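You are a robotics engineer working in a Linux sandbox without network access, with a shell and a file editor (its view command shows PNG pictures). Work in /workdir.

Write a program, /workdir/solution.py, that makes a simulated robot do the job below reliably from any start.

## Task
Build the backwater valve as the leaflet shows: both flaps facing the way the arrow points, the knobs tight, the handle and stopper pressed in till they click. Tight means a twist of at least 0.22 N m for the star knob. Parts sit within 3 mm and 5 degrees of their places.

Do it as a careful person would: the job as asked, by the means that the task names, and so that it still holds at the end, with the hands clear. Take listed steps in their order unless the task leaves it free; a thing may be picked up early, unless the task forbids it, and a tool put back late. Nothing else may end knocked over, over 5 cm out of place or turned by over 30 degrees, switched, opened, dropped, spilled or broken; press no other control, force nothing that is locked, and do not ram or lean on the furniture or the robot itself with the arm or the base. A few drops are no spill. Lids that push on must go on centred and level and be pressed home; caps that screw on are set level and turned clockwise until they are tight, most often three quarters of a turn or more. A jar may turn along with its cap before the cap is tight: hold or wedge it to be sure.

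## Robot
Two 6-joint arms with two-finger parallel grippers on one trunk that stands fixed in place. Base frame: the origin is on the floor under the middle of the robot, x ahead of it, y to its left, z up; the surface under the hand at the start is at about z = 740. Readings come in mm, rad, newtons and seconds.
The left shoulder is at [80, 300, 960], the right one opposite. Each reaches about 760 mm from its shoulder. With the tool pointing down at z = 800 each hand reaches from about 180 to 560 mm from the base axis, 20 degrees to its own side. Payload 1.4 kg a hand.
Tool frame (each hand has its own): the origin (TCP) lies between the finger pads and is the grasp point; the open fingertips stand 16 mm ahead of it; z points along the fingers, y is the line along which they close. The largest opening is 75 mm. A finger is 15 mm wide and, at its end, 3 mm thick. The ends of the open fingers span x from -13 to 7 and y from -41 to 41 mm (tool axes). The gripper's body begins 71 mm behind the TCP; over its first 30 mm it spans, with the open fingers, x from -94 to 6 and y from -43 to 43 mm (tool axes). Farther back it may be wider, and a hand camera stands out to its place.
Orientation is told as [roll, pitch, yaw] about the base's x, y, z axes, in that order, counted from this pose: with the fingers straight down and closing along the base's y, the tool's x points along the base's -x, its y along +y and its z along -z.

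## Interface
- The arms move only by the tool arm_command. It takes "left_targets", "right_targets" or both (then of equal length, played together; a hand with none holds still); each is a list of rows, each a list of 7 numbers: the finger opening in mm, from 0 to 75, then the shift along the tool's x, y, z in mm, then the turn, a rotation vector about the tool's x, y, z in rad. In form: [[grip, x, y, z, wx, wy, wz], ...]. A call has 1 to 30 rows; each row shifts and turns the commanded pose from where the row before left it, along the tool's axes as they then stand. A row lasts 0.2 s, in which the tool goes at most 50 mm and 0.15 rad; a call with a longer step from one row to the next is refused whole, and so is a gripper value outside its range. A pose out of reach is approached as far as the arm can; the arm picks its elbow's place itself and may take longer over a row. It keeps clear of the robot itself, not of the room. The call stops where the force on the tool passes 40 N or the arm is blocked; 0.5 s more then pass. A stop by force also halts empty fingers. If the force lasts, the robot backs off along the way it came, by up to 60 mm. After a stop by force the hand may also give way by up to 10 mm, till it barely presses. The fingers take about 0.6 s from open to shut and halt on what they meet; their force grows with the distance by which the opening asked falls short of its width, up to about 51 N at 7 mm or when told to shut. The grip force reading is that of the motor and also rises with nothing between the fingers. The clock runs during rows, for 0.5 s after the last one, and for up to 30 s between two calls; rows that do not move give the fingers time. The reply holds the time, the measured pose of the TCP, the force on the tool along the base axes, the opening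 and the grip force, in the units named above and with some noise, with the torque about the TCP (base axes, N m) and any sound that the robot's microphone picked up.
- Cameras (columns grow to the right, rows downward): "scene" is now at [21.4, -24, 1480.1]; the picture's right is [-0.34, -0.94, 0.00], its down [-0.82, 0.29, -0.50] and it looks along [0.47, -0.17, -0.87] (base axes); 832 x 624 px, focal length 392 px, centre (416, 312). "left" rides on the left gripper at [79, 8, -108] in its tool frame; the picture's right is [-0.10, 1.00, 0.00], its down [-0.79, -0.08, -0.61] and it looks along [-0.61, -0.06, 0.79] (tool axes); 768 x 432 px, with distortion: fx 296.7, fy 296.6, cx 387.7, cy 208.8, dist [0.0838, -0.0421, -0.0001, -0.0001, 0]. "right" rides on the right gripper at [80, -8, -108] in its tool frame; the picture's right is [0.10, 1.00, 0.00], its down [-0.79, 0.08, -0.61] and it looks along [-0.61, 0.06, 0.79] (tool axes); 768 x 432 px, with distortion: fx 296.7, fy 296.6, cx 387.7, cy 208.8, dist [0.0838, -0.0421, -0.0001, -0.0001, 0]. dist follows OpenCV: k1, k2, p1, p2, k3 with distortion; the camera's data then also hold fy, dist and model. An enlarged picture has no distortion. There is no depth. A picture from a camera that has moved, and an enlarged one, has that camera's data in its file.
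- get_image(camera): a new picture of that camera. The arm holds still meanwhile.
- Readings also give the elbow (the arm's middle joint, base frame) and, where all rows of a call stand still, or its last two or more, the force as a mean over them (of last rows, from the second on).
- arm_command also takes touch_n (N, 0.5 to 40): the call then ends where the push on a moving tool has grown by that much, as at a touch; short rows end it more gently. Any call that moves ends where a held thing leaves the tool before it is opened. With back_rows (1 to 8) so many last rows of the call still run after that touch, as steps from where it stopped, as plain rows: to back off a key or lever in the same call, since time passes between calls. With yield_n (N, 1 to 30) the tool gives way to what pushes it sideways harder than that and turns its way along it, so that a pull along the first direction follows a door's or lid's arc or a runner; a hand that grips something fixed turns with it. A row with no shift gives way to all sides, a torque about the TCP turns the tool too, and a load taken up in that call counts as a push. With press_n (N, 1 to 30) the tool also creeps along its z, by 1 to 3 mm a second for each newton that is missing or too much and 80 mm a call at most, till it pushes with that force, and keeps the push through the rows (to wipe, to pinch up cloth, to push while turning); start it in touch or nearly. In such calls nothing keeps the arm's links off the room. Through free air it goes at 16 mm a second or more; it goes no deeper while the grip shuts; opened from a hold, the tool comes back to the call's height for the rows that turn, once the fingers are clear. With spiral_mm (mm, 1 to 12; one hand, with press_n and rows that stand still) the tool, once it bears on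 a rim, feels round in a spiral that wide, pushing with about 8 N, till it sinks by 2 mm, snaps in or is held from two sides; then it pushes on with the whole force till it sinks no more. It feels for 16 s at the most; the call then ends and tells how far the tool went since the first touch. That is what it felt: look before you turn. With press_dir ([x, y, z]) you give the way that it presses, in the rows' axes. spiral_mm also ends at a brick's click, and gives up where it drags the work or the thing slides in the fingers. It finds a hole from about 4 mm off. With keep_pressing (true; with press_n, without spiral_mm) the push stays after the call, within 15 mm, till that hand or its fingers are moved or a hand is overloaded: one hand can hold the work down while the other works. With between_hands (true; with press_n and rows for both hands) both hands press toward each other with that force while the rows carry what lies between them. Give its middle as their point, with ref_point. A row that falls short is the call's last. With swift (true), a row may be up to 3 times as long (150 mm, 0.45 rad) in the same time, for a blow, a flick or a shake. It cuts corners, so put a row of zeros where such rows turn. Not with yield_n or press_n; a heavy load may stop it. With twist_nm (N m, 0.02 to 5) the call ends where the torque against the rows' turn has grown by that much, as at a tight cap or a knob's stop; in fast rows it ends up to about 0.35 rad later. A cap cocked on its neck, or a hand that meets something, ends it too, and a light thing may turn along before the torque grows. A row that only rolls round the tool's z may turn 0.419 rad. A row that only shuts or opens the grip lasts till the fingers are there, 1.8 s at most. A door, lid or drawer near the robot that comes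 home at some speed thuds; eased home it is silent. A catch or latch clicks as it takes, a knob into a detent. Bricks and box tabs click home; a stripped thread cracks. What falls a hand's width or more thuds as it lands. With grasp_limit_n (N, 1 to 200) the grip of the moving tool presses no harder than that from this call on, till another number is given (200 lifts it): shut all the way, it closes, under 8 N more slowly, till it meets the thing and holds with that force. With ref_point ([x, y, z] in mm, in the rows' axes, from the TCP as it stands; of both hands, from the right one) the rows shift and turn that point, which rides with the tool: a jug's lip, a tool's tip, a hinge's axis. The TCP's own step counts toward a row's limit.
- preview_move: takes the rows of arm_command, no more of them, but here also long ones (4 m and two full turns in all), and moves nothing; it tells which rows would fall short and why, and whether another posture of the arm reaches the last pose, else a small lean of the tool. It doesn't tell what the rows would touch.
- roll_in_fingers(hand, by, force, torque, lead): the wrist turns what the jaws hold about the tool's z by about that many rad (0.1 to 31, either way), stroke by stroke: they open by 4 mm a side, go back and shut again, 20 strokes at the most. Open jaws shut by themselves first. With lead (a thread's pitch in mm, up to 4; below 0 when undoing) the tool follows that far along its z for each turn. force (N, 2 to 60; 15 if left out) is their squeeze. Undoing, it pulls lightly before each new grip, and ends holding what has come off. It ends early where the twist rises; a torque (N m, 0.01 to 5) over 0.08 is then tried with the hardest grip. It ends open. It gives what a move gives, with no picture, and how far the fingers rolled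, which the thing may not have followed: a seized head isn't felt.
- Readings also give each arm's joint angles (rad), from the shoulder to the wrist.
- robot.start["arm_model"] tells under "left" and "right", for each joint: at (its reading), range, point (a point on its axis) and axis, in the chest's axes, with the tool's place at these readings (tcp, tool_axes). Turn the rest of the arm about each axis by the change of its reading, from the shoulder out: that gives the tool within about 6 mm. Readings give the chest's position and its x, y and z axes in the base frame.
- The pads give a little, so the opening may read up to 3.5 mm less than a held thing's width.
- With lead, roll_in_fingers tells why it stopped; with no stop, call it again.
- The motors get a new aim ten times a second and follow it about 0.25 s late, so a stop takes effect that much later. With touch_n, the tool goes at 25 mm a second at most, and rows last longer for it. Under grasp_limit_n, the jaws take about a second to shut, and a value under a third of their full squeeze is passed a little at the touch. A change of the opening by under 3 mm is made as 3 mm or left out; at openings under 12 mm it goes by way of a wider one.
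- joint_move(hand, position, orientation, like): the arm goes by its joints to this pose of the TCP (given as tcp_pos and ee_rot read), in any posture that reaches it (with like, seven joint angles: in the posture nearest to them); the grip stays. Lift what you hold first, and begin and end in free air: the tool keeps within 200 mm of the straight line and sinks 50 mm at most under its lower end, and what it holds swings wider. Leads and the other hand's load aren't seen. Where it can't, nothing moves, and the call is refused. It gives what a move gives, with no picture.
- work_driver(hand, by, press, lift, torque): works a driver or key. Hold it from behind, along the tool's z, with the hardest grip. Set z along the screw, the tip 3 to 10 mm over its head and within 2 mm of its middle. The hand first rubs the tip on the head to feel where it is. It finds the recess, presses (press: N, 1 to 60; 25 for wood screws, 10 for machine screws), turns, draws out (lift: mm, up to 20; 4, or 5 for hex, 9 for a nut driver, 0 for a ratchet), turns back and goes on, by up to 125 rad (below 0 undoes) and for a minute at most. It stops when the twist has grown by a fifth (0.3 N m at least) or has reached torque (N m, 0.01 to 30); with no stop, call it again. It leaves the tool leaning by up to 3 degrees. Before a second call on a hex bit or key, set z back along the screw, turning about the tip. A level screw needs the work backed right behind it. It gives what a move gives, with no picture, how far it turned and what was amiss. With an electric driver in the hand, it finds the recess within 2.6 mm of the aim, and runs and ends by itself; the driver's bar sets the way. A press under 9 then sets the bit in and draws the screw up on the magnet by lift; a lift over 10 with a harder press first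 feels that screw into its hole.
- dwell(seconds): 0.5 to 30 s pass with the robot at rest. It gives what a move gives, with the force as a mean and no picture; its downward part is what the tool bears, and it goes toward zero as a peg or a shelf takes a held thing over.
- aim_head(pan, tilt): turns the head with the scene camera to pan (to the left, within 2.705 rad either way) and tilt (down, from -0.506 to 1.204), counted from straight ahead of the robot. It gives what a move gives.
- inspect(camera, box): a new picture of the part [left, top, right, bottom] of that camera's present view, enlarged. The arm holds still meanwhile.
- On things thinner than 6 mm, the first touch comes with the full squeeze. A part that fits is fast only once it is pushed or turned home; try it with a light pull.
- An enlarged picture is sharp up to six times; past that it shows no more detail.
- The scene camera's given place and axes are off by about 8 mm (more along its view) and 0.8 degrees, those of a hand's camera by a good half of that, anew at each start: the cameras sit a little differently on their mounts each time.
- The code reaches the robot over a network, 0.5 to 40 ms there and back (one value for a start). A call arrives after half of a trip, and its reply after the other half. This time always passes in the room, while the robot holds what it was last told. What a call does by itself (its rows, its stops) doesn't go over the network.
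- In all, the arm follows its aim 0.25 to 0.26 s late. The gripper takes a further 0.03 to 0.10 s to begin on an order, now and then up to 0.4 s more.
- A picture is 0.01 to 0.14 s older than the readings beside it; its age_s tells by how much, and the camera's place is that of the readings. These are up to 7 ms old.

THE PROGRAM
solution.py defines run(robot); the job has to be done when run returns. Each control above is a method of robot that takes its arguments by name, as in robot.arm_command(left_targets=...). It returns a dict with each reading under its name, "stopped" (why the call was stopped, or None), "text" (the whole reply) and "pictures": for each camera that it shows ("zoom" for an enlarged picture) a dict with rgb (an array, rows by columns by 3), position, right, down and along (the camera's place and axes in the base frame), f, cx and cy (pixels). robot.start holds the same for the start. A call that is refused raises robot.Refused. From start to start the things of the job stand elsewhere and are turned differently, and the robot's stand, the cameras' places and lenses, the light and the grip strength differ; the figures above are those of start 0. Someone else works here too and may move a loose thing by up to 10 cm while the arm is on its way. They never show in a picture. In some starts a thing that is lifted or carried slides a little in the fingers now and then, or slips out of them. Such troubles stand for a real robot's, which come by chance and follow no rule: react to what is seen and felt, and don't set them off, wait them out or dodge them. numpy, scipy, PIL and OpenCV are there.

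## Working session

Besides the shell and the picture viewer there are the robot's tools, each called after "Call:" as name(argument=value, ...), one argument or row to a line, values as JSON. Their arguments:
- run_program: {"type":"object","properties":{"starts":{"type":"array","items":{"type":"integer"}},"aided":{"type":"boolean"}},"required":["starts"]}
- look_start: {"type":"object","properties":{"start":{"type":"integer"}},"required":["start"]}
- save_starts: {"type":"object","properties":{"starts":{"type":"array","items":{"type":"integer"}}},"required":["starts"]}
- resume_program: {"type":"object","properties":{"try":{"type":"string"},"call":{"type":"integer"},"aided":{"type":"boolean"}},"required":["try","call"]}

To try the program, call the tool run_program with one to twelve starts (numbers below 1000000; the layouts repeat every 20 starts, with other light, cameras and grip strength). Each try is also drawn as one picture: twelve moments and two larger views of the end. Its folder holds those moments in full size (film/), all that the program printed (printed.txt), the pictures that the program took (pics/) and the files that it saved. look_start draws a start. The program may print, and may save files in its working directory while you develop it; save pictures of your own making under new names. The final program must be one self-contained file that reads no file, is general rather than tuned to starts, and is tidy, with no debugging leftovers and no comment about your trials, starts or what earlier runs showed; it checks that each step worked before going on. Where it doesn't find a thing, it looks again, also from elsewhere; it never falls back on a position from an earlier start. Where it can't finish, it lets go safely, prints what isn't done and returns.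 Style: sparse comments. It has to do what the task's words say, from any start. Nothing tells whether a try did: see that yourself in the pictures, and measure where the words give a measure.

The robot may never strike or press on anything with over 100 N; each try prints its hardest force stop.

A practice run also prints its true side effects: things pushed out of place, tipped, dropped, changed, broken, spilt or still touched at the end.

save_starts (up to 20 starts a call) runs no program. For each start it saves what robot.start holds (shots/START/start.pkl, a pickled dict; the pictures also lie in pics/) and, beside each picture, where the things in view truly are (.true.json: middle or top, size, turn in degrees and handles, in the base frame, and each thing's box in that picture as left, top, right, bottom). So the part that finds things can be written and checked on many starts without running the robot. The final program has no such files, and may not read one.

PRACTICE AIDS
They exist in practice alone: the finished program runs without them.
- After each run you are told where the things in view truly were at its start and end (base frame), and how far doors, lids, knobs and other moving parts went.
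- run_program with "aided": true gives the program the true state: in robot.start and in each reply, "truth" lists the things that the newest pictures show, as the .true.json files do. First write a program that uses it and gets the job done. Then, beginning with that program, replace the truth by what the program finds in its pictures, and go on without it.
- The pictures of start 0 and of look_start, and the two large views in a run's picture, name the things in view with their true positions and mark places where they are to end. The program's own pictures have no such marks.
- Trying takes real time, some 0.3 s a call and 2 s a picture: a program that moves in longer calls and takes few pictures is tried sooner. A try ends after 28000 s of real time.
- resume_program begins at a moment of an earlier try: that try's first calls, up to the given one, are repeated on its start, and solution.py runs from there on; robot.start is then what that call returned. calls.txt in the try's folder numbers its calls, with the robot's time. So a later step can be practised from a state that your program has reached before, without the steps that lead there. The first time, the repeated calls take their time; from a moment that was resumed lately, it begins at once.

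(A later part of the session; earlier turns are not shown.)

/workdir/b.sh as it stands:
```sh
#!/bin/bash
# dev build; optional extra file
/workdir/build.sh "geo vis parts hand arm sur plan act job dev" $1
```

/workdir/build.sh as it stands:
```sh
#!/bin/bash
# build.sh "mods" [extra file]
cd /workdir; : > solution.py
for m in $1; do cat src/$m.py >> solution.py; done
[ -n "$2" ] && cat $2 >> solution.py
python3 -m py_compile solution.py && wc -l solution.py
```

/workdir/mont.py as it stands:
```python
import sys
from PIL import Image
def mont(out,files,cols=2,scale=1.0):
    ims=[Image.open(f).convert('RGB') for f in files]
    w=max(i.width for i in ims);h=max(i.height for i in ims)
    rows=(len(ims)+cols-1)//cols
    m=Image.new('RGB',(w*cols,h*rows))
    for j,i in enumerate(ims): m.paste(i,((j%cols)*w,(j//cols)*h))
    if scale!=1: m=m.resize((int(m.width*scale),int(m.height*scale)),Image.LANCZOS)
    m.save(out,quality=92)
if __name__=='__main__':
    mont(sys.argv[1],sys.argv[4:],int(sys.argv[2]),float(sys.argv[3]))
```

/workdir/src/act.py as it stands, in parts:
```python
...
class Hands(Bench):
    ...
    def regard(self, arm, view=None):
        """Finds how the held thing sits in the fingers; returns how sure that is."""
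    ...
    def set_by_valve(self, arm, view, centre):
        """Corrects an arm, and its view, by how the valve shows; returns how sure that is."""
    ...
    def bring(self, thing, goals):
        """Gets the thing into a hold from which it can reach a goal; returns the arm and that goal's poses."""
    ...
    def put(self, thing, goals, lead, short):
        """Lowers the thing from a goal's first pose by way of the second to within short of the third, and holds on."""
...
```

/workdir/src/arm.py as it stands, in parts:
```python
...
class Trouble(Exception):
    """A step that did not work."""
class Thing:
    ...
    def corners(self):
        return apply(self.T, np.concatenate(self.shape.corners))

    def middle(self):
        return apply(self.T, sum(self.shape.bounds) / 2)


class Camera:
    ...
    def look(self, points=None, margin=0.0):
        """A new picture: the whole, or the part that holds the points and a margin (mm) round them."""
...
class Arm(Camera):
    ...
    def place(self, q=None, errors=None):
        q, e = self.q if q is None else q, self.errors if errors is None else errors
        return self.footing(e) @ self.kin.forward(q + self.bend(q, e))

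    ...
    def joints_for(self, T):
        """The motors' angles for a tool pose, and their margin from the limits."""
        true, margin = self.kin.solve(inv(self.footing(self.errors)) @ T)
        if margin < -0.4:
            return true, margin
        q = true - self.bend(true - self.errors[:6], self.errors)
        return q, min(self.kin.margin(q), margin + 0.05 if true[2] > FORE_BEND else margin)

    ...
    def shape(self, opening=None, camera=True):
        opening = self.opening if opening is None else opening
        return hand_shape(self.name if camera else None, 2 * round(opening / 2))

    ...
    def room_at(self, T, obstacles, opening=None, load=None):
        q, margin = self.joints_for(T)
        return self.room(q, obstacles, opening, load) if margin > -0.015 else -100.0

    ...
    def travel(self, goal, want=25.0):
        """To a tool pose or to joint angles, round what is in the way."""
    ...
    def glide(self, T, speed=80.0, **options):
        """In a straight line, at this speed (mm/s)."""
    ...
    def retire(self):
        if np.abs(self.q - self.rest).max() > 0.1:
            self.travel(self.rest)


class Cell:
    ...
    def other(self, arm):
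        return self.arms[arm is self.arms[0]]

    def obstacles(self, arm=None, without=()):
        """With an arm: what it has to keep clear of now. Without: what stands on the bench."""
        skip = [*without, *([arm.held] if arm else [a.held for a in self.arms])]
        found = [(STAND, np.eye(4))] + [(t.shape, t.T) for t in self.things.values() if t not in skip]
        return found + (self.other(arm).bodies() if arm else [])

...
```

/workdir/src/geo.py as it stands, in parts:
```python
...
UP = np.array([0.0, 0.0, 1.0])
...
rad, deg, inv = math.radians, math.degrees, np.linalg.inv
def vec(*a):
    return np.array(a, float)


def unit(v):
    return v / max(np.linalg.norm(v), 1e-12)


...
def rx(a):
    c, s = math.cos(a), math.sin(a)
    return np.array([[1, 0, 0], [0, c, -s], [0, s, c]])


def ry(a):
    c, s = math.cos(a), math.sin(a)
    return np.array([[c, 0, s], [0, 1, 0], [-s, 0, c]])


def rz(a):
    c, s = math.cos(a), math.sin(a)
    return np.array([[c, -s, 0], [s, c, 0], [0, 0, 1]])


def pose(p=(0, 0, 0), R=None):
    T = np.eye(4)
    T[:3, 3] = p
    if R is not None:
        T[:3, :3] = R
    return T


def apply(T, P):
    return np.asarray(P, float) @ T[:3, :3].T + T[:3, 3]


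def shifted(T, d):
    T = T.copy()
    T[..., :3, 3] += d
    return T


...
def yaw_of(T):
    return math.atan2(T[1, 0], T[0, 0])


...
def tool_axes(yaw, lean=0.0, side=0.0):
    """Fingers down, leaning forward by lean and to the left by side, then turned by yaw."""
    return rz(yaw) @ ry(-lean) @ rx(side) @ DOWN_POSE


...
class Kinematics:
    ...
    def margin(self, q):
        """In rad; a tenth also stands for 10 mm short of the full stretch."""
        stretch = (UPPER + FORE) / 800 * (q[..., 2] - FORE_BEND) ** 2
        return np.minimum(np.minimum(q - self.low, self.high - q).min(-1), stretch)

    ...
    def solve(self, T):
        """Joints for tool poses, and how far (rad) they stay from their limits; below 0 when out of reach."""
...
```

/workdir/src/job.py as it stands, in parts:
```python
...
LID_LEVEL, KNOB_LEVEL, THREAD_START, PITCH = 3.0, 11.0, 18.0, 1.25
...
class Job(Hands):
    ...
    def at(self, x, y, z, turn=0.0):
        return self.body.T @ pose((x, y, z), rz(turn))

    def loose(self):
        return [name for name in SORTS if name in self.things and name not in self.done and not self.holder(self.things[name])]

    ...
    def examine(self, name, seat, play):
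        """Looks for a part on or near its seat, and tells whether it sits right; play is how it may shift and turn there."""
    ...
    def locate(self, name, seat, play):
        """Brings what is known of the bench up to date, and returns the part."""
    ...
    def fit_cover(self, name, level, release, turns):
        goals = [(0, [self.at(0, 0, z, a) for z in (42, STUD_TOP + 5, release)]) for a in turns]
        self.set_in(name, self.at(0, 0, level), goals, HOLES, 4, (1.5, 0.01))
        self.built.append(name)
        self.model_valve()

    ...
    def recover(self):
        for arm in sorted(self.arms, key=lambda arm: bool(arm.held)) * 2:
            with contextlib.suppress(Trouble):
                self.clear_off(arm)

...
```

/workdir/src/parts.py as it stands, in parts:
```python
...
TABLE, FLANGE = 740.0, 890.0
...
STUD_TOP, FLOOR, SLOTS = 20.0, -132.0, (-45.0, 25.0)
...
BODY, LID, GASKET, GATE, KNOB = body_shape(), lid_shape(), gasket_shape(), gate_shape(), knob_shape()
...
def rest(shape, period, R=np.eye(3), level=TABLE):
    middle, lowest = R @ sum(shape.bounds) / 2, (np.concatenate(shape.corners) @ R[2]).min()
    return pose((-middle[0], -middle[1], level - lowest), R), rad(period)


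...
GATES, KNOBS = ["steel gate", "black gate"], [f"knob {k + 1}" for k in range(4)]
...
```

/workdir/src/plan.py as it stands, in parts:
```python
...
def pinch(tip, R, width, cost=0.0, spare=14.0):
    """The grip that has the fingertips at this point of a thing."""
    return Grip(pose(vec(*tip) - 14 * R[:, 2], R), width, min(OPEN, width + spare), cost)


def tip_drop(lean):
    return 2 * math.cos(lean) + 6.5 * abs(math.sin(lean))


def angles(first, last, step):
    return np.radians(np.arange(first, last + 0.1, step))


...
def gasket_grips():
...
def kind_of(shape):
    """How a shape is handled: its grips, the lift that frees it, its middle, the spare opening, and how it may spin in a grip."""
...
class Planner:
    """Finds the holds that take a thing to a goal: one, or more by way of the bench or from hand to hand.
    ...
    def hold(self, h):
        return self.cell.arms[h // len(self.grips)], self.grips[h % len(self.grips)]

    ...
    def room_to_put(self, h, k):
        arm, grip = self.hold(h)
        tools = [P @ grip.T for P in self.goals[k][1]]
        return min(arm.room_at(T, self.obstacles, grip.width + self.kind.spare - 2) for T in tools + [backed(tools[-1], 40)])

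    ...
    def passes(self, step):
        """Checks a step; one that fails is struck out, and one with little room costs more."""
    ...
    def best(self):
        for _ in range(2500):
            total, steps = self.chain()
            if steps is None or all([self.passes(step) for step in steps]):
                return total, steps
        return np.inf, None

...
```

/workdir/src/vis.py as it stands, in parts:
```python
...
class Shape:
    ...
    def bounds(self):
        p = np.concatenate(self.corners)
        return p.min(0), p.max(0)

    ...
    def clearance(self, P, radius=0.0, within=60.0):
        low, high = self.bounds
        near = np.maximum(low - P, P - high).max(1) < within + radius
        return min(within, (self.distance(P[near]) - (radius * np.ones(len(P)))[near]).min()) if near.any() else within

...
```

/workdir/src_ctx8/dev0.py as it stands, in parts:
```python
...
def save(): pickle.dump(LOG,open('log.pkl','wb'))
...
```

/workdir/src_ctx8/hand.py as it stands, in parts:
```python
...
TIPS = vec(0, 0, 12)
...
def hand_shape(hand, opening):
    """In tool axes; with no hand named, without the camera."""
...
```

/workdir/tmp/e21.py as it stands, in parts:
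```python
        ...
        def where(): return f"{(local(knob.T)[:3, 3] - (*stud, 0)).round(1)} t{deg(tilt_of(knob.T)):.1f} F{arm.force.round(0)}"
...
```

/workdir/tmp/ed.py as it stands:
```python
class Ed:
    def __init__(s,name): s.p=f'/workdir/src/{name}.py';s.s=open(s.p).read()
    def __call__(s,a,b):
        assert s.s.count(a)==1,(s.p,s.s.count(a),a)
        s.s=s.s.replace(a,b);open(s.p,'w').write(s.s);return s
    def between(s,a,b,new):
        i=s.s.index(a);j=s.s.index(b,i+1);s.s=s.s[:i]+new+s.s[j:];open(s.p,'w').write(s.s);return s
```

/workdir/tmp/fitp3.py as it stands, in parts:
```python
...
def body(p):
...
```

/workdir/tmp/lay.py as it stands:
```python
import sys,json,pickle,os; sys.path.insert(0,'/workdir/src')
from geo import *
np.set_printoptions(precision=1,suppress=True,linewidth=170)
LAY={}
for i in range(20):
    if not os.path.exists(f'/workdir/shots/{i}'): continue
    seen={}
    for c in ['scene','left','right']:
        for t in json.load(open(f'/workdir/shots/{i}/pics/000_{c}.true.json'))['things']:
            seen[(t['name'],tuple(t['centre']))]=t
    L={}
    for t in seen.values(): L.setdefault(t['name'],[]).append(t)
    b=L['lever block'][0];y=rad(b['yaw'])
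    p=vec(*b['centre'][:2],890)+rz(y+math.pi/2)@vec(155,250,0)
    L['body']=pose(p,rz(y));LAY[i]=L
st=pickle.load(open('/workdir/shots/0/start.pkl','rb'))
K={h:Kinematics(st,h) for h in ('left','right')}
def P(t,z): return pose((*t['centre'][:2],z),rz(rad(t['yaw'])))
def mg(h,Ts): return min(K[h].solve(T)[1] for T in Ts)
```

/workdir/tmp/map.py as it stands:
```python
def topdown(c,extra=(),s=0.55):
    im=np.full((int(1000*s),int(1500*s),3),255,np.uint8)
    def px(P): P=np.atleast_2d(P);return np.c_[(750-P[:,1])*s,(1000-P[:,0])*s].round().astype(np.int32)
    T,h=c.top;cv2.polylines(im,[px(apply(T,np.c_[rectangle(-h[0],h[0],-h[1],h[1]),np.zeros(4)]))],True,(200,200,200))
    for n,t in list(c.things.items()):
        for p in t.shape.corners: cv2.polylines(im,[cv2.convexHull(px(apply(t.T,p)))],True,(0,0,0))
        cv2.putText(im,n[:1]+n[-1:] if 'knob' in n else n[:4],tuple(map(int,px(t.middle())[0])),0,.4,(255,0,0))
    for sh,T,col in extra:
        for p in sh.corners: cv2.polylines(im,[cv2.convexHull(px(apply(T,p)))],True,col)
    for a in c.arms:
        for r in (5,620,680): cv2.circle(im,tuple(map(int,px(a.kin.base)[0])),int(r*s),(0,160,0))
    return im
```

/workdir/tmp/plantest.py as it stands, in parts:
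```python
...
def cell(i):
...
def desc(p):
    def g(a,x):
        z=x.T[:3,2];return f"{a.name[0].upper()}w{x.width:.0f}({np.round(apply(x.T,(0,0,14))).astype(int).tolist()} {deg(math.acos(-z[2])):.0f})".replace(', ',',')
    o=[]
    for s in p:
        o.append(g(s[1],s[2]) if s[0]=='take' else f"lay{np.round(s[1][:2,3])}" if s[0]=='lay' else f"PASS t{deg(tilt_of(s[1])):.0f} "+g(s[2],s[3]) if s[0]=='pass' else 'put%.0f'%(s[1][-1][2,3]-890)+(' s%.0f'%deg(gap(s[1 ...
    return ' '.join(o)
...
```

View /workdir/tmp/a.jpg

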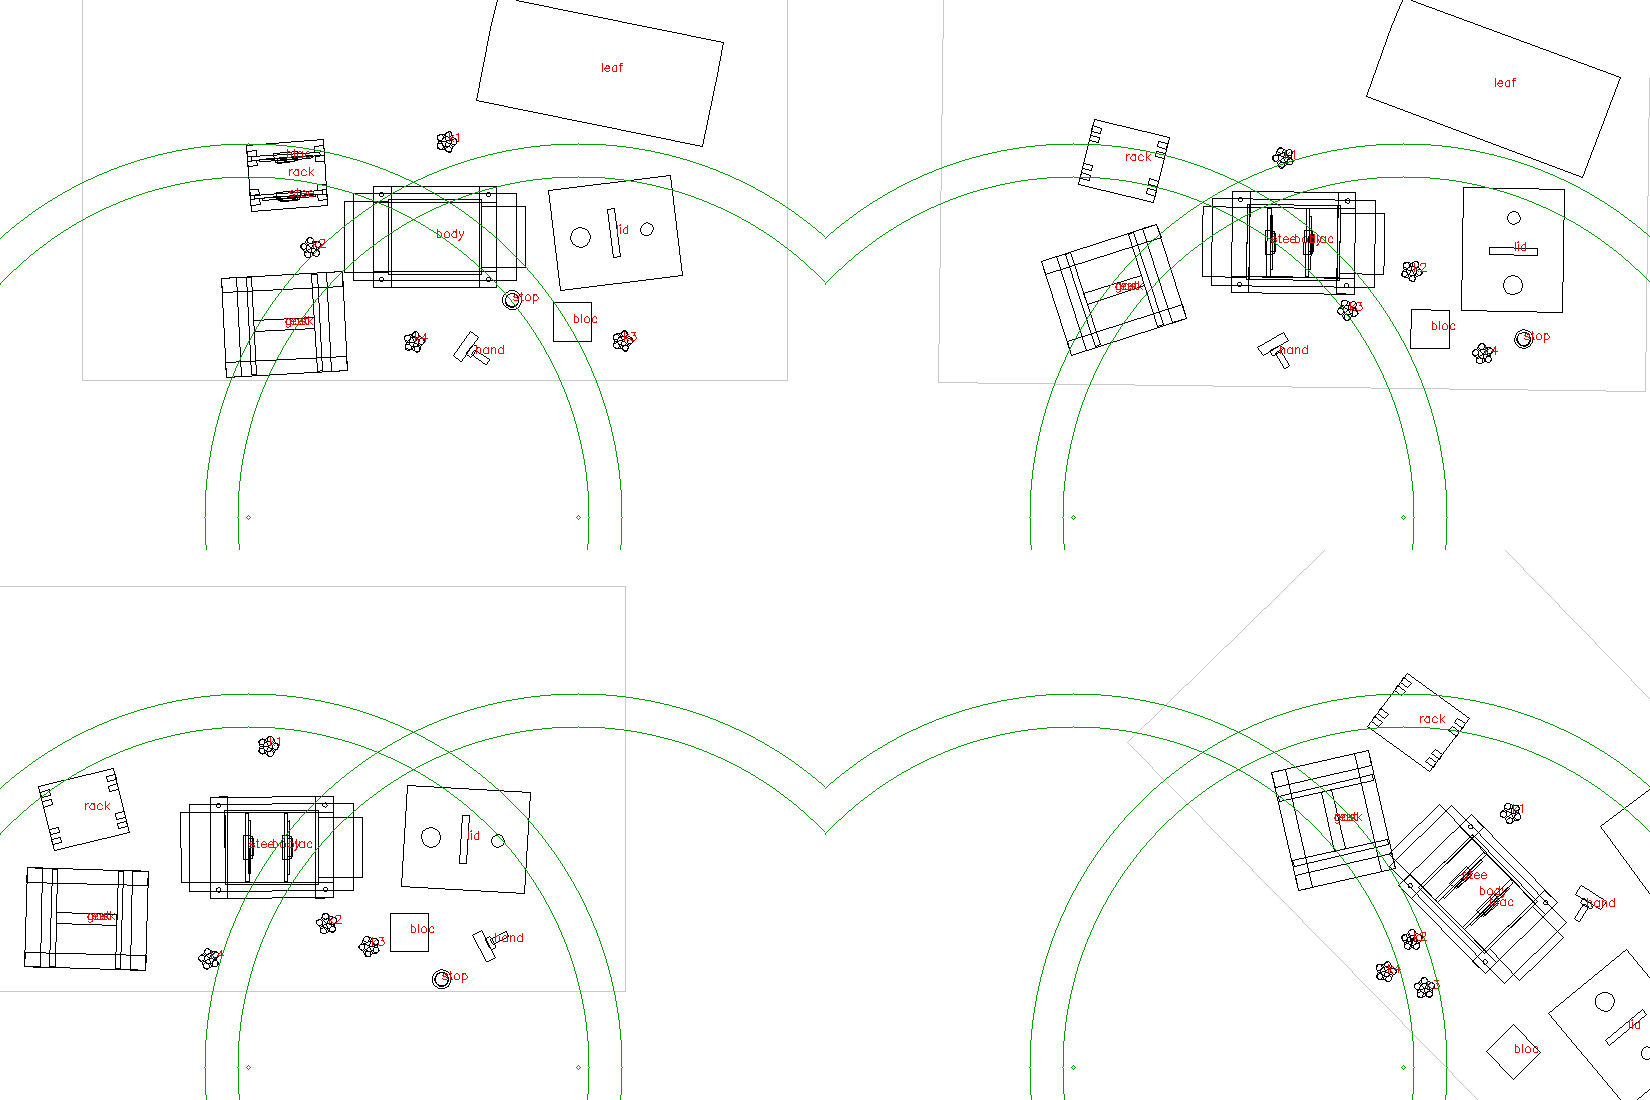

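```bash
cd /workdir && rm -f runs/019_*/n*.pkl runs/01[0-8]*/[nv]*.pkl; cat > tmp/t4.py <<'E'
exec(open('/workdir/tmp/plantest.py').read().split("if __name__")[0])
i=int(sys.argv[1]);c=cell(i);c.things['leaflet'].T=c.at(*{8:(336,313,-150,rad(-14)),18:(360,286,-150,rad(-20))}[i])
for g,x in zip(GATES,SLOTS): c.things[g].T=c.at(x,0,FLOOR)
c.things['lid'].T=c.at(0,0,3);c.things['gasket'].T=c.at(0,0,0)
k=c.things['knob 1'];t=time.time()
xs=range(-220,301,40);print('   ',' '.join(f'{x:4d}' for x in xs))
for y in (200,175,150,125,105):
    row=[]
    for x in xs:
        k.T=c.at(x,y,-150)
        if min(s.clearance(apply(inv(T),k.corners())) for s,T in c.obstacles(without=[k]))<1: row.append('   #');continue
        p=Planner(c,k,[(0,[shifted(k.T,30*UP)])]);p.put[:]=0;p.checked={('put',h,0):9 for h in range(len(p.cost))}
        tot,_=p.best();row.append(f'{tot:4.1f}' if np.isfinite(tot) else '   .')
    print(y,' '.join(row),flush=True)
print(time.time()-t)
E
python3 tmp/t4.py 8 > tmp/o8.txt & python3 tmp/t4.py 18; wait; cat tmp/o8.txt
```

```text
    -220 -180 -140 -100  -60  -20   20   60  100  140  180  220  260  300
200    .    .    .    .    .    .    .    .    .    .    .    .    .    #
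175    #    .    .    .    .    .    .    .  6.5  0.7  0.2  0.2  0.2  0.4
150    #  0.9    .    .    .    .    .    .    .  3.1  0.2  0.2  0.2  0.2
125    .  1.1    .    .    .    .    .    .    .    .  0.3  0.2  0.2  0.2
105  1.6  3.2    .    .    .    .    .    .    .    .  0.5  0.2  0.1  0.1
4.2880027294158936
    -220 -180 -140 -100  -60  -20   20   60  100  140  180  220  260  300
200    .    .    .    .    .    .    .    .    .    .    .    .    .    .
175    #    .    .    .    .    .    .    .    .  0.9  0.3  0.2  0.2  0.2
150    #    .    .    .    .    .    .    .    .  3.1  0.2  0.2  0.2  0.2
125    #    .    .    .    .    .    .    .    .    .  0.3  0.2  0.2  0.2
105    #    #    .    .    .    .    .    .    .    .  0.5  0.2  0.1  0.1
3.215034008026123
```

```bash
cd /workdir && cat > tmp/f2.py <<'E'
exec(open('/workdir/tmp/ed.py').read())
e=Ed('plan')
e('''    def chain(self):''','''    def first_cost(self):
        """What the best hold on the thing costs where it is."""
        while True:
            h = int(np.argmin(self.rest[0] + self.cost))
            if np.isinf(self.rest[0, h]) or self.passes(("place", h, 0)):
                return self.rest[0, h] + self.cost[h]

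    def chain(self):''')
e=Ed('sur')
e('''                    found.append(P)
        return found
''','''                    found.append(P)
        if thing.shape is GASKET and "rest" in self.things:
            found += [self.things["rest"].T @ pose(16 * UP, rz(a)) for a in (0, math.pi)]
        return found
''')
e=Ed('job')
e('''    # ---- parts that are set in
''','''    # ---- parts that no hand can get at

    def within_reach(self, thing, shift=0.0, most=3.5):
        """Whether the thing, shifted so, can be taken when the lid is on."""
        trial = Thing(thing.name, thing.shape, shifted(thing.T, shift))
        planner = Planner(self, trial, [])
        planner.obstacles = self.obstacles(without=[thing]) + [(LID, self.at(0, 0, LID_LEVEL))]
        return planner.first_cost() < most

    def free_along(self, points, way, obstacles, room):
        moved = np.concatenate([points + share * way for share in np.linspace(0, 1, int(np.linalg.norm(way) / 15) + 2)])
        return all(shape.clearance(apply(inv(T), moved), within=room + 1) > room for shape, T in obstacles)

    def pushes(self, thing):
        """Straight shifts over the free bench that bring the thing well within reach, the shortest first."""
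        found, obstacles = [], self.obstacles(without=[thing])
        for way in (rz(a)[:, 0] for a in yaw_of(self.body.T) + angles(0, 350, 10)):
            for far in range(40, 300, 20):
                if self.margin(thing.middle() + far * way) < 80 or not self.free_along(thing.corners(), (far + 30) * way, obstacles, 15):
                    break
                if self.within_reach(thing, far * way, 1.0) and self.within_reach(thing, (far + 40) * way, 1.0):
                    found.append((far + 20) * way)
                    break
        return sorted(found, key=np.linalg.norm)[:4]

    def sweeps(self, thing, gasket):
        """Goals that take an edge of the gasket down behind the thing, along the bench, and up again."""
        obstacles, foot = self.obstacles(without=[thing, gasket]), thing.middle() * (1, 1, 0) + (TABLE + 5) * UP
        for push in self.pushes(thing):
            way = unit(push)
            for slant, rise, turn, aside in itertools.product(angles(-20, 20, 20), angles(10, 170, 20), (0, math.pi / 2), range(-60, 61, 20)):
                deep, wide = np.abs(rz(turn) @ GASKET.bounds[1])[:2]
                edge = pose(foot - 60 * way, rz(math.atan2(way[1], way[0]) + slant) @ ry(-rise)) @ pose((deep, aside, 0))
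                points = apply(edge @ pose(-1.5 * UP, rz(turn)), GASKET.cloud)
                legs = [(points, 50 * UP, obstacles + [(thing.shape, thing.T)]), (points, push + 38 * way, obstacles),
                        (points + push + 15 * way, 50 * UP, obstacles)]
                if abs(aside) < wide - 45 and all(self.free_along(*leg, 9) for leg in legs):
                    for flip in (0, math.pi):
                        P = edge @ pose(R=rz(turn) @ rx(flip)) @ pose(-1.5 * UP)
                        shifts = (50 * UP, 0, push / 2, push + 38 * way, push + 15 * way, push + 15 * way + 50 * UP)
                        yield abs(slant) + abs(aside) / 100 + abs(math.cos(rise)) / 2, [shifted(P, shift) for shift in shifts]

    def fetch(self, name):
        """Pushes a part to where a hand can take it, with the gasket, which has the length for that."""
        thing, gasket = self.things[name], self.locate("gasket")
        goals = list(self.sweeps(thing, gasket))
        if not goals:
            raise Trouble(f"no way found to get at the {name}")
        arm, poses = self.bring(gasket, goals)
        self.other(arm).retire()
        arm.travel(poses[0] @ inv(arm.grasp))
        view = arm.look()
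        self.regard(arm, view)
        self.set_by_valve(arm, view, apply(arm.place(), TIPS))
        self.things.pop(name, None)
        for P in poses:
            if arm.glide(P @ inv(arm.grasp), 35):
                raise Trouble(f"the {arm.name} arm was stopped behind the {name}")
        self.regard(arm)
        self.locate(name)

    def fetch_all(self):
        for _ in range(3):
            far = [name for name in self.loose() if name in (*KNOBS, "handle", "stopper") and not self.within_reach(self.things[name])]
            try:
                for name in far:
                    self.fetch(name)
            except Trouble as why:
                print(why)
                self.recover()
                self.locate("gasket")

    # ---- parts that are set in
''')
e("def locate(self, name, seat, play):","def locate(self, name, seat=None, play=None):")
e('''        if name not in self.things:
            self.examine(name, seat, play)
''','''        if name not in self.things and play:
            self.examine(name, seat, play)
''')
e('''    def fit_cover(self, name, level, release, turns):
''','''    def fit_cover(self, name, level, release, turns):
        if name == "gasket":
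            self.fetch_all()
''')
e=Ed('dev')
e("'recover', 'give_up')","'recover', 'give_up', 'fetch', 'look_on_lid')")
E
python3 tmp/f2.py && ./b.sh && cat > tmp/t5.py <<'E'
exec(open('/workdir/tmp/plantest.py').read().split("if __name__")[0]);exec(open('/workdir/tmp/map.py').read())
i=int(sys.argv[1]);c=cell(i);c.things['leaflet'].T=c.at(*{8:(336,313,-150,rad(-14)),18:(360,286,-150,rad(-20))}[i])
for g,x in zip(GATES,SLOTS): c.things[g].T=c.at(x,0,FLOOR)
k=c.things['knob 1'];t=time.time()
print({n:c.within_reach(c.things[n]) for n in KNOBS+['handle','stopper']},time.time()-t)
print([(p@c.body.T[:3,:3]).round() for p in c.pushes(k)],time.time()-t)
g=c.things['gasket'];G=list(c.sweeps(k,g));print(len(G),time.time()-t)
pl=Planner(c,g,G);print('feasible',np.isfinite(pl.put).any(1).sum(),np.isfinite(pl.put).sum(),time.time()-t)
p=pl.solve();print(pl.total,desc(p),time.time()-t,len(pl.checked))
P=p[-1][1];print([ (inv(c.body.T)@x)[:3,3].round() for x in P],(inv(c.body.T)@P[1])[:3,:3])
arm,grip=[s for s in p if s[0] in('take','pass')][-1][-2:]
print([round(float(arm.joints_for(x@grip.T)[1]),2) for x in P],[round(arm.room_at(x@grip.T,pl.obstacles,grip.width),1) for x in P])
ex=[(GASKET,P[j],(0,0,255)) for j in (1,3)]+[(arm.shape(grip.width),P[j]@grip.T,(255,0,255)) for j in (1,3)]
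Image.fromarray(topdown(c,ex)).save(f'/workdir/tmp/m{i}.png')
g.T=P[-1];arm.held=g;arm.hold=grip;arm.grasp=inv(grip.T)
pl=Planner(c,g,goals(c,'gasket'));p=pl.solve();print('then',pl.total,desc(p))
E
python3 tmp/t5.py 8 > tmp/o8.txt 2>&1 & python3 tmp/t5.py 18; wait; cat tmp/o8.txt
```

```text
2665 solution.py
{'knob 1': np.False_, 'knob 2': np.True_, 'knob 3': np.True_, 'knob 4': np.True_, 'handle': np.True_, 'stopper': np.True_} 1.1035664081573486
[array([200.,   0.,   0.]), array([217., -38.,   0.])] 6.641895771026611
4 12.805402755737305
feasible 0 0 12.904367446899414
{'knob 1': np.False_, 'knob 2': np.True_, 'knob 3': np.True_, 'knob 4': np.True_, 'handle': np.True_, 'stopper': np.True_} 1.5421903133392334
[array([140.,   0.,   0.]), array([158., -28.,   0.])] 6.218727350234985
2 11.4085054397583
feasible 0 0 11.461278200149536
Traceback (most recent call last):
  File "/workdir/tmp/t5.py", line 9, in <module>
    p=pl.solve();print(pl.total,desc(p),time.time()-t,len(pl.checked))
  File "<string>", line 1782, in solve
Trouble: no way found to bring the gasket to its placeTraceback (most recent call last):
  File "/workdir/tmp/t5.py", line 9, in <module>
    p=pl.solve();print(pl.total,desc(p),time.time()-t,len(pl.checked))
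  File "<string>", line 1782, in solve
Trouble: no way found to bring the gasket to its place
```

```bash
cd /workdir && cat > tmp/t6.py <<'E'
exec(open('/workdir/tmp/plantest.py').read().split("if __name__")[0]);exec(open('/workdir/tmp/map.py').read())
i=int(sys.argv[1]);c=cell(i);c.things['leaflet'].T=c.at(*{8:(336,313,-150,rad(-14)),18:(360,286,-150,rad(-20))}[i])
for g,x in zip(GATES,SLOTS): c.things[g].T=c.at(x,0,FLOOR)
k=c.things['knob 1'];g=c.things['gasket'];t=time.time()
base=kind_of(GASKET)
def face():
    for flip,off in itertools.product((0,math.pi),angles(-75,75,15)):
        for x,y,a in [(96*s,y,math.pi*(s>0)) for s in (-1,1) for y in (-72,-36,0,36,72)]+[(x,77*s,-s*math.pi/2) for s in (-1,1) for x in (-75,-38,0,38,75)]:
            d=rz(a+off)[:,0];R=np.c_[np.cross(UP,d),UP,d]@rz(flip)
            yield pinch(vec(x,y,1.5)+8*d,R,3,0.5,20)
FG=[x for x in face() if GASKET.clearance(apply(x.T,hand_shape('left',24).cloud))>1.2];print(len(base.grips),len(FG))
_k=kind_of;kind_of=lambda s: base._replace(grips=base.grips+FG) if s is GASKET else _k(s)
obst=c.obstacles(without=[k,g]);foot=k.middle()*(1,1,0)+(TABLE+5)*UP
far=160-(inv(c.body.T)@k.T)[0,3];way=c.body.T[:3,0];push=way*far
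G=[];K=[]
for slant,rise,turn,aside in itertools.product(angles(-30,45,15),angles(10,170,20),(0,math.pi/2),range(-70,71,10)):
    deep,wide=np.abs(rz(turn)@GASKET.bounds[1])[:2]
    edge=pose(foot-60*way,rz(math.atan2(way[1],way[0])+slant)@ry(-rise))@pose((deep,aside,0))
    pts=apply(edge@pose(-1.5*UP,rz(turn)),GASKET.cloud)
    legs=[(pts,50*UP,obst+[(k.shape,k.T)]),(pts,push+38*way,obst)]
    if abs(aside)<wide-25 and all(c.free_along(*l,7) for l in legs):
        for flip in (0,math.pi):
            P=edge@pose(R=rz(turn)@rx(flip))@pose(-1.5*UP)
            G.append((0,[shifted(P,s) for s in (50*UP,0,push/2,push+38*way)]));K.append((round(deg(slant)),round(deg(rise)),round(deg(turn)),aside,round(deg(flip))))
pl=Planner(c,g,G);n=len(pl.grips);nb=len(base.grips);print(len(G),time.time()-t)
rows=[]
for j,key in enumerate(K):
    r=[]
    for sel in (np.arange(2*n)%n<nb,np.arange(2*n)%n>=nb):
        v=np.where(sel,pl.put[j],np.inf);ok=[h for h in np.argsort(v)[:8] if np.isfinite(v[h]) and pl.room_to_put(h,j)>6][:1]
        r.append(f"{v[ok[0]]:.1f}{'LR'[ok[0]//n]}" if ok else '-' if np.isinf(v.min()) else 'x')
    rows.append((key,r))
print(collections.Counter(k[:2] for k in K))
print([(k,r) for k,r in rows if any(len(x)>1 for x in r)])
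E
python3 tmp/t6.py 8 > tmp/o8.txt 2>&1 & python3 tmp/t6.py 18 | tr -d "'" | cut -c1-3500; wait; cat tmp/o8.txt | tr -d "'" | cut -c1-3500
```

```text
224 304
118 1.7101547718048096
Counter({(45, 70): 26, (45, 90): 22, (30, 70): 18, (30, 90): 14, (15, 70): 10, (15, 90): 10, (15, 110): 6, (15, 150): 4, (15, 50): 2, (30, 50): 2, (30, 110): 2, (45, 50): 2})
[((45, 70, 0, 0, 0), [0.0R, x]), ((45, 70, 0, 10, 0), [0.2R, x]), ((45, 70, 0, 20, 0), [0.7R, x])]
224 304
136 1.9538588523864746
Counter({(45, 70): 34, (45, 90): 30, (30, 70): 26, (30, 90): 22, (30, 110): 10, (45, 110): 10, (-30, 150): 2, (30, 50): 2})
[((45, 70, 0, -20, 0), [0.0R, x]), ((45, 70, 0, -10, 0), [0.2R, x]), ((45, 70, 0, 0, 0), [0.7R, x])]
```

```bash
cd /workdir && sed -i 's/angles(-30,45,15)/angles(-60,30,15)/; s/ok=\[h for h in np.argsort(v)\[:8\] if np.isfinite(v\[h\]) and pl.room_to_put(h,j)>6\]\[:1\]/ok=list(itertools.islice((h for h in np.argsort(v)[:150] if np.isfinite(v[h]) and pl.hold(h)[0].room_at(G[j][1][1]@pl.hold(h)[1].T,pl.obstacles[:2],20)>6 and pl.room_to_put(h,j)>6),1))/' tmp/t6.py; sed -i 's/^print(\[(k,r) for k,r in rows.*/S=collections.defaultdict(list)\nfor k,r in rows:\n    for a,x in zip("rf",r):\n        if len(x)>1: S[a,k[0],k[1],k[2],k[4]].append(f"{k[3]}:{x}")\nfor k in sorted(S): print(k,*S[k])/' tmp/t6.py; python3 tmp/t6.py 8 > tmp/o8.txt 2>&1 & python3 tmp/t6.py 18 | tr -d "'" | cut -c1-400; wait; cat tmp/o8.txt | tr -d "'" | cut -c1-400
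```

```text
224 304
138 2.411975622177124
Counter({(-60, 110): 24, (-60, 130): 20, (30, 70): 18, (30, 90): 14, (-60, 90): 12, (15, 70): 10, (15, 90): 10, (15, 110): 6, (-60, 150): 4, (-45, 110): 4, (-45, 130): 4, (15, 150): 4, (-45, 150): 2, (15, 50): 2, (30, 50): 2, (30, 110): 2})
(f, 15, 70, 0, 0) 30:0.1R 40:0.5R
(f, 15, 70, 0, 180) 30:0.1R 40:0.5R
(f, 15, 90, 0, 0) 40:1.1R
(f, 15, 90, 0, 180) 40:1.1R
(f, 30, 90, 0, 0) 30:0.3R 40:1.0R
(f, 30, 90, 0, 180) 30:0.3R 40:1.0R
(r, -60, 90, 0, 180) -10:0.3R 0:0.0R 10:0.5R 20:0.0R 30:0.0R
224 304
162 2.696920871734619
Counter({(-60, 110): 30, (30, 70): 26, (-60, 90): 24, (-60, 130): 22, (30, 90): 22, (30, 110): 10, (-45, 110): 8, (-45, 130): 8, (-45, 90): 4, (-45, 150): 4, (-30, 150): 2, (30, 50): 2})
(f, 30, 90, 0, 0) 10:0.3R 20:1.0R
(f, 30, 90, 0, 180) 10:0.3R 20:1.0R
(r, -60, 90, 0, 180) -50:0.3R -40:0.2R -30:0.3R -20:0.3R -10:0.1R 0:0.1R 10:0.0R 20:0.0R
(r, -45, 90, 0, 180) -10:0.0R 0:0.1R
```

```bash
cd /workdir && python3 - <<'E'
s=open('tmp/t6.py').read()
i=s.index('def face():');j=s.index('FG=')
s=s[:i]+'''def face():
    for lean, flip, side in itertools.product(angles(-82.5, 82.5, 7.5), (0, math.pi), (-1, 1)):
        z = tip_drop(lean) - 5.5
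        if abs(lean)>.8 or lean<0:
          for y in (-40, -20, 0, 20, 40):
            yield pinch((96 * side, y, z), tool_axes(math.pi / 2 + flip, lean), 28, (y / 50) ** 2, 12)
'''+s[j:]
s=s.replace("hand_shape('left',24)","hand_shape('left',40)").replace("angles(-60,30,15)","angles(10,40,5)").replace("angles(10,170,20)","angles(50,110,10)").replace('{v[ok[0]]:.1f}','{v[ok[0]]:.1f}/{deg(math.acos(-pl.hold(ok[0])[1].T[2,2])):.0f}')
open('tmp/t6.py','w').write(s)
E
python3 tmp/t6.py 8 > tmp/o8.txt 2>&1 & python3 tmp/t6.py 18 | tr -d "'" | grep -v Counter | cut -c1-200; wait; cat tmp/o8.txt | tr -d "'" | grep -v Counter | cut -c1-200
```

```text
224 180
510 2.726773738861084
(f, 10, 70, 0, 0) 30:0.0/75R 40:0.3/75R
(f, 10, 80, 0, 0) 40:0.2/52R 50:0.2/52R
(f, 10, 90, 0, 180) 40:0.0/68R 50:0.0/75R 60:0.1/75R
(f, 10, 100, 0, 180) 40:0.0/75R 50:0.1/75R 60:0.4/75R
(f, 10, 110, 0, 180) 50:0.6/60R
(f, 15, 60, 0, 0) 20:0.1/60R 30:0.4/60R
(f, 15, 70, 0, 0) 30:0.0/75R 40:0.1/75R 50:0.6/75R
(f, 15, 80, 0, 0) 30:0.1/52R 40:0.1/52R 50:0.5/52R
(f, 15, 90, 0, 180) 40:0.0/75R 50:0.0/52R 60:0.3/75R
(f, 15, 100, 0, 180) 40:0.0/75R 50:0.1/75R 60:0.3/52R
(f, 15, 110, 0, 180) 50:0.8/60R
(f, 20, 70, 0, 0) 20:0.0/75R 30:0.0/75R 40:1.0/68R
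(f, 20, 80, 0, 0) 30:0.0/75R 40:0.2/75R 50:0.7/75R 60:0.8/52R
(f, 20, 90, 0, 180) 30:0.0/52R 40:0.0/52R 50:0.0/52R 60:0.0/52R
(f, 20, 100, 0, 180) 40:0.0/75R 50:0.2/52R 60:0.8/75R
(f, 25, 70, 0, 0) 20:0.0/60R 30:0.1/60R 40:0.5/60R 50:0.3/75R 60:1.1/75R
(f, 25, 70, 0, 180) 50:0.0/82R
(f, 25, 80, 0, 0) 30:0.0/75R 40:0.0/75R 50:0.0/82R 60:1.0/75R
(f, 25, 90, 0, 180) 30:0.2/52R 40:0.0/52R 50:0.2/52R 60:0.0/52R
(f, 25, 100, 0, 180) 40:0.1/75R 50:0.4/52R 60:0.4/52R
(f, 30, 50, 0, 0) 20:0.0/75R
(f, 30, 60, 0, 0) 20:0.2/75R 30:0.7/75R 40:0.2/75R 50:0.7/75R
(f, 30, 70, 0, 0) 20:0.0/60R 30:0.0/60R 40:0.0/75R 50:0.3/75R 60:1.0/75R
(f, 30, 70, 0, 180) 50:0.0/82R
(f, 30, 80, 0, 0) 20:0.0/60R 30:0.0/75R 40:0.0/75R 50:0.0/82R 60:0.6/75R
(f, 30, 90, 0, 180) 30:0.2/75R 40:0.2/52R 50:0.7/52R 60:0.2/52R
(f, 30, 100, 0, 180) 40:0.3/75R 50:0.8/52R 60:0.9/52R
(f, 35, 50, 0, 0) 10:0.0/75R 20:0.1/75R
(f, 35, 60, 0, 0) 10:0.0/60R 20:0.0/75R 30:0.1/75R 40:0.4/75R
(f, 35, 70, 0, 0) 10:0.0/75R 20:0.1/75R 30:0.0/75R 40:0.1/75R 50:0.4/75R 60:0.9/52R
(f, 35, 70, 0, 180) 40:0.0/82R 50:0.1/82R
(f, 35, 80, 0, 0) 10:0.0/52R 20:0.0/60R 30:0.0/60R 40:0.0/75R 50:0.1/75R 60:0.4/75R
(f, 35, 80, 0, 180) 60:0.1/82R
(f, 35, 90, 0, 0) 50:0.0/82R 60:0.1/82R
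(f, 35, 90, 0, 180) 30:1.0/75R
(f, 35, 100, 0, 180) 40:0.8/75R
(f, 40, 60, 0, 0) 10:0.0/75R 20:0.0/75R 30:0.3/75R 40:0.8/75R
(f, 40, 70, 0, 0) 10:0.0/75R 20:0.0/75R 30:0.0/75R 40:0.1/75R 50:0.5/75R
(f, 40, 80, 0, 0) 10:0.0/52R 20:0.0/52R 30:0.0/60R 40:0.0/75R 50:0.0/75R 60:0.2/52R
(f, 40, 80, 0, 180) 40:0.0/82R 50:0.0/82R 60:0.3/82R
(f, 40, 90, 0, 0) 40:0.0/82R 50:0.1/82R 60:0.4/82R
(r, 35, 70, 0, 0) 10:0.7/45R
(r, 35, 80, 0, 0) 10:0.1/45R 20:0.6/45R
(r, 40, 70, 0, 0) 10:0.3/45R 20:1.0/45R
(r, 40, 80, 0, 0) 10:0.0/45R 20:0.2/45R 30:0.6/45R
224 180
488 3.0270633697509766
(f, 20, 50, 0, 0) 0:0.9/60R
(f, 20, 60, 0, 0) 0:0.0/60R
(f, 25, 50, 0, 0) 0:0.2/75R
(f, 25, 60, 0, 0) 0:0.0/60R 10:0.2/60R
(f, 25, 70, 0, 0) 0:0.1/75R 10:0.3/75R 20:0.1/75R 30:0.3/75R 40:1.1/75R
(f, 25, 80, 0, 0) 10:0.1/60R 20:0.5/60R 30:0.3/75R 40:1.0/75R
(f, 25, 80, 0, 180) 60:0.7/82R
(f, 25, 90, 0, 0) 50:0.2/82R 60:0.8/82R
(f, 25, 90, 0, 180) 10:0.6/60R 30:0.8/75R
(f, 25, 100, 0, 180) 20:0.2/52R 30:0.2/52R 40:0.2/52R 50:0.2/52R 60:0.7/52R
(f, 30, 50, 0, 0) 0:0.0/75R
(f, 30, 60, 0, 0) 0:0.0/60R 10:0.0/75R 20:0.2/75R 30:0.7/75R
(f, 30, 70, 0, 0) 0:0.0/60R 10:0.0/60R 20:0.0/75R 30:0.3/75R 40:1.0/75R
(f, 30, 80, 0, 0) 0:0.0/60R 10:0.0/60R 20:0.1/60R 30:0.2/75R 40:0.6/75R 50:1.1/52R
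(f, 30, 80, 0, 180) 0:0.3/75R 10:0.9/75R 50:0.3/82R 60:1.0/82R
(f, 30, 90, 0, 0) 50:0.3/82R 60:1.1/82R
(f, 30, 100, 0, 180) 20:0.6/52R 30:0.5/52R 50:0.5/52R
(f, 35, 50, 0, 0) -10:0.0/75R 0:0.2/75R
(f, 35, 60, 0, 0) -10:0.0/60R 0:0.0/75R 10:0.1/75R 20:0.4/75R
(f, 35, 70, 0, 0) -10:0.0/60R 0:0.0/60R 10:0.0/75R 20:0.1/75R 30:0.4/75R 40:1.0/52R 60:1.0/52R
(f, 35, 70, 0, 180) 0:0.0/82R
(f, 35, 80, 0, 0) -10:0.0/75R 0:0.0/75R 10:0.1/75R 20:0.0/75R 30:0.1/75R 40:0.3/52R 50:0.9/52R 60:0.3/52R
(f, 35, 80, 0, 180) -10:0.8/75R 50:0.5/82R
(f, 35, 90, 0, 0) 40:0.2/82R 50:0.6/82R
(f, 35, 90, 0, 180) 0:0.4/75R 10:0.3/52R 30:0.3/52R
(f, 35, 100, 0, 0) 60:0.7/82R
(f, 40, 50, 0, 0) -10:0.3/75R
(f, 40, 60, 0, 0) -10:0.0/75R 0:0.1/75R 10:0.3/75R 20:1.0/75R
(f, 40, 60, 0, 180) -10:0.0/82R 0:0.1/82R 10:0.5/82R
(f, 40, 70, 0, 0) -10:0.0/60R 0:0.0/60R 10:0.0/75R 20:0.1/75R 30:0.5/75R 50:0.5/52R
(f, 40, 70, 0, 180) -10:0.0/82R 0:0.0/82R
(f, 40, 80, 0, 0) -10:0.0/68R 0:0.0/60R 10:0.1/75R 20:0.0/75R 30:0.1/75R 40:0.3/52R 50:0.9/52R 60:0.3/52R
(f, 40, 80, 0, 180) 30:0.1/82R 40:0.3/82R 50:1.0/82R
(f, 40, 90, 0, 0) 30:0.1/82R 40:0.4/82R
(f, 40, 90, 0, 180) 50:0.2/82R 60:0.7/82R
(f, 40, 100, 0, 0) 50:0.3/82R 60:0.8/82R
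(r, 35, 70, 0, 0) -10:0.7/45R
(r, 35, 80, 0, 0) -10:0.1/45R 0:0.6/45R
(r, 40, 70, 0, 0) -10:0.4/45R 0:1.1/45R
(r, 40, 80, 0, 0) -10:0.7/45R 0:0.2/45R 10:0.7/45R
```

```bash
cd /workdir && cat > tmp/f3.py <<'E'
exec(open('/workdir/tmp/ed.py').read())
e=Ed('plan')
e.between('def gasket_grips','def lid_grips','''def gasket_grips():
    for lean, flip, side in itertools.product(angles(0, 82.5, 7.5), (0, math.pi), (-1, 1)):
        z, flat = tip_drop(lean) - 5.5, lean > 0.8
        for y in (-40, -20, 0, 20, 40):
            yield pinch((96 * side, y, z), tool_axes(math.pi / 2 + flip, lean), 28, (y / 50) ** 2 + flat, 12)
        for x in () if flat else (-30, 0, 30):
            yield pinch((x, 77 * side, z), tool_axes(flip, lean), 26, (x / 50) ** 2, 12)


''')
e=Ed('job')
e.between('    def sweeps(self','    def fetch(self','''    def sweeps(self, thing, gasket):
        """Goals that take the gasket, upright, down behind the thing, along the bench, and up again."""
        obstacles, foot = self.obstacles(without=[thing, gasket]), thing.middle() * (1, 1, 0) + (TABLE + 6) * UP
        for push in self.pushes(thing):
            way, lift = unit(push), 50 * UP
            for slant, rise, aside in itertools.product(angles(-35, 35, 5), angles(60, 110, 10), range(-50, 51, 10)):
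                edge = pose(foot - 55 * way, rz(math.atan2(way[1], way[0]) + slant) @ ry(-rise)) @ pose((110, aside, 0))
                points, end, back = apply(edge, GASKET.cloud), push + 30 * way, push + 10 * way
                legs = [(points, end, obstacles), (points, lift, obstacles + [(thing.shape, thing.T)]), (points + back, lift, obstacles)]
                if all(self.free_along(*leg, 7) for leg in legs):
                    for P in (edge @ pose(R=rx(flip)) @ pose(-1.5 * UP) for flip in (0, math.pi)):
                        yield 3 * abs(slant) + (aside / 70) ** 2, [shifted(P, d) for d in (lift, 0, end / 2, end, back, back + lift)]

''')
E
python3 tmp/f3.py && ./b.sh; python3 tmp/t5.py 8 > tmp/o8.txt 2>&1 & python3 tmp/t5.py 18 | tail -n +2; wait; tail -n +2 tmp/o8.txt; python3 mont.py tmp/a.jpg 2 1 tmp/m8.png tmp/m18.png
```

```text
2661 solution.py
[array([200.,   0.,   0.]), array([217., -38.,   0.])] 6.254677057266235
148 14.090913534164429
feasible 95 466 14.369417667388916
3.0082065565962863 Rw28([96,-40,1] 45) put9 s0 14.435059070587158 2
[array([-47., 186.,   9.]), array([-47., 186., -41.]), array([ 68., 186., -41.]), array([183., 186., -41.]), array([163., 186., -41.]), array([163., 186.,   9.])] [[ 0.3 -0.6 -0.8]
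 [ 0.2  0.8 -0.5]
 [ 0.9  0.   0.3]]
[0.1, 0.19, 0.65, 0.8, 0.81, 0.77] [60.0, np.float64(22.4), np.float64(8.8), np.float64(33.9), np.float64(29.1), 60.0]
then 0.8400000000000115 put8
[array([140.,   0.,   0.]), array([158., -28.,   0.])] 5.809789657592773
266 12.601125001907349
feasible 131 947 13.149745225906372
2.7082678080919402 Rw28([96,-40,1] 45) put14 s0 13.303988456726074 3
[array([-10., 177.,  14.]), array([-10., 177., -36.]), array([ 75., 177., -36.]), array([160., 177., -36.]), array([140., 177., -36.]), array([140., 177.,  14.])] [[ 0.1 -0.6 -0.8]
 [ 0.1  0.8 -0.6]
 [ 1.   0.   0.2]]
[0.21, 0.27, 0.68, 0.67, 0.68, 0.68] [60.0, np.float64(16.7), np.float64(3.7), np.float64(16.5), np.float64(14.9), 60.0]
then 0.8400000000000115 put8
```

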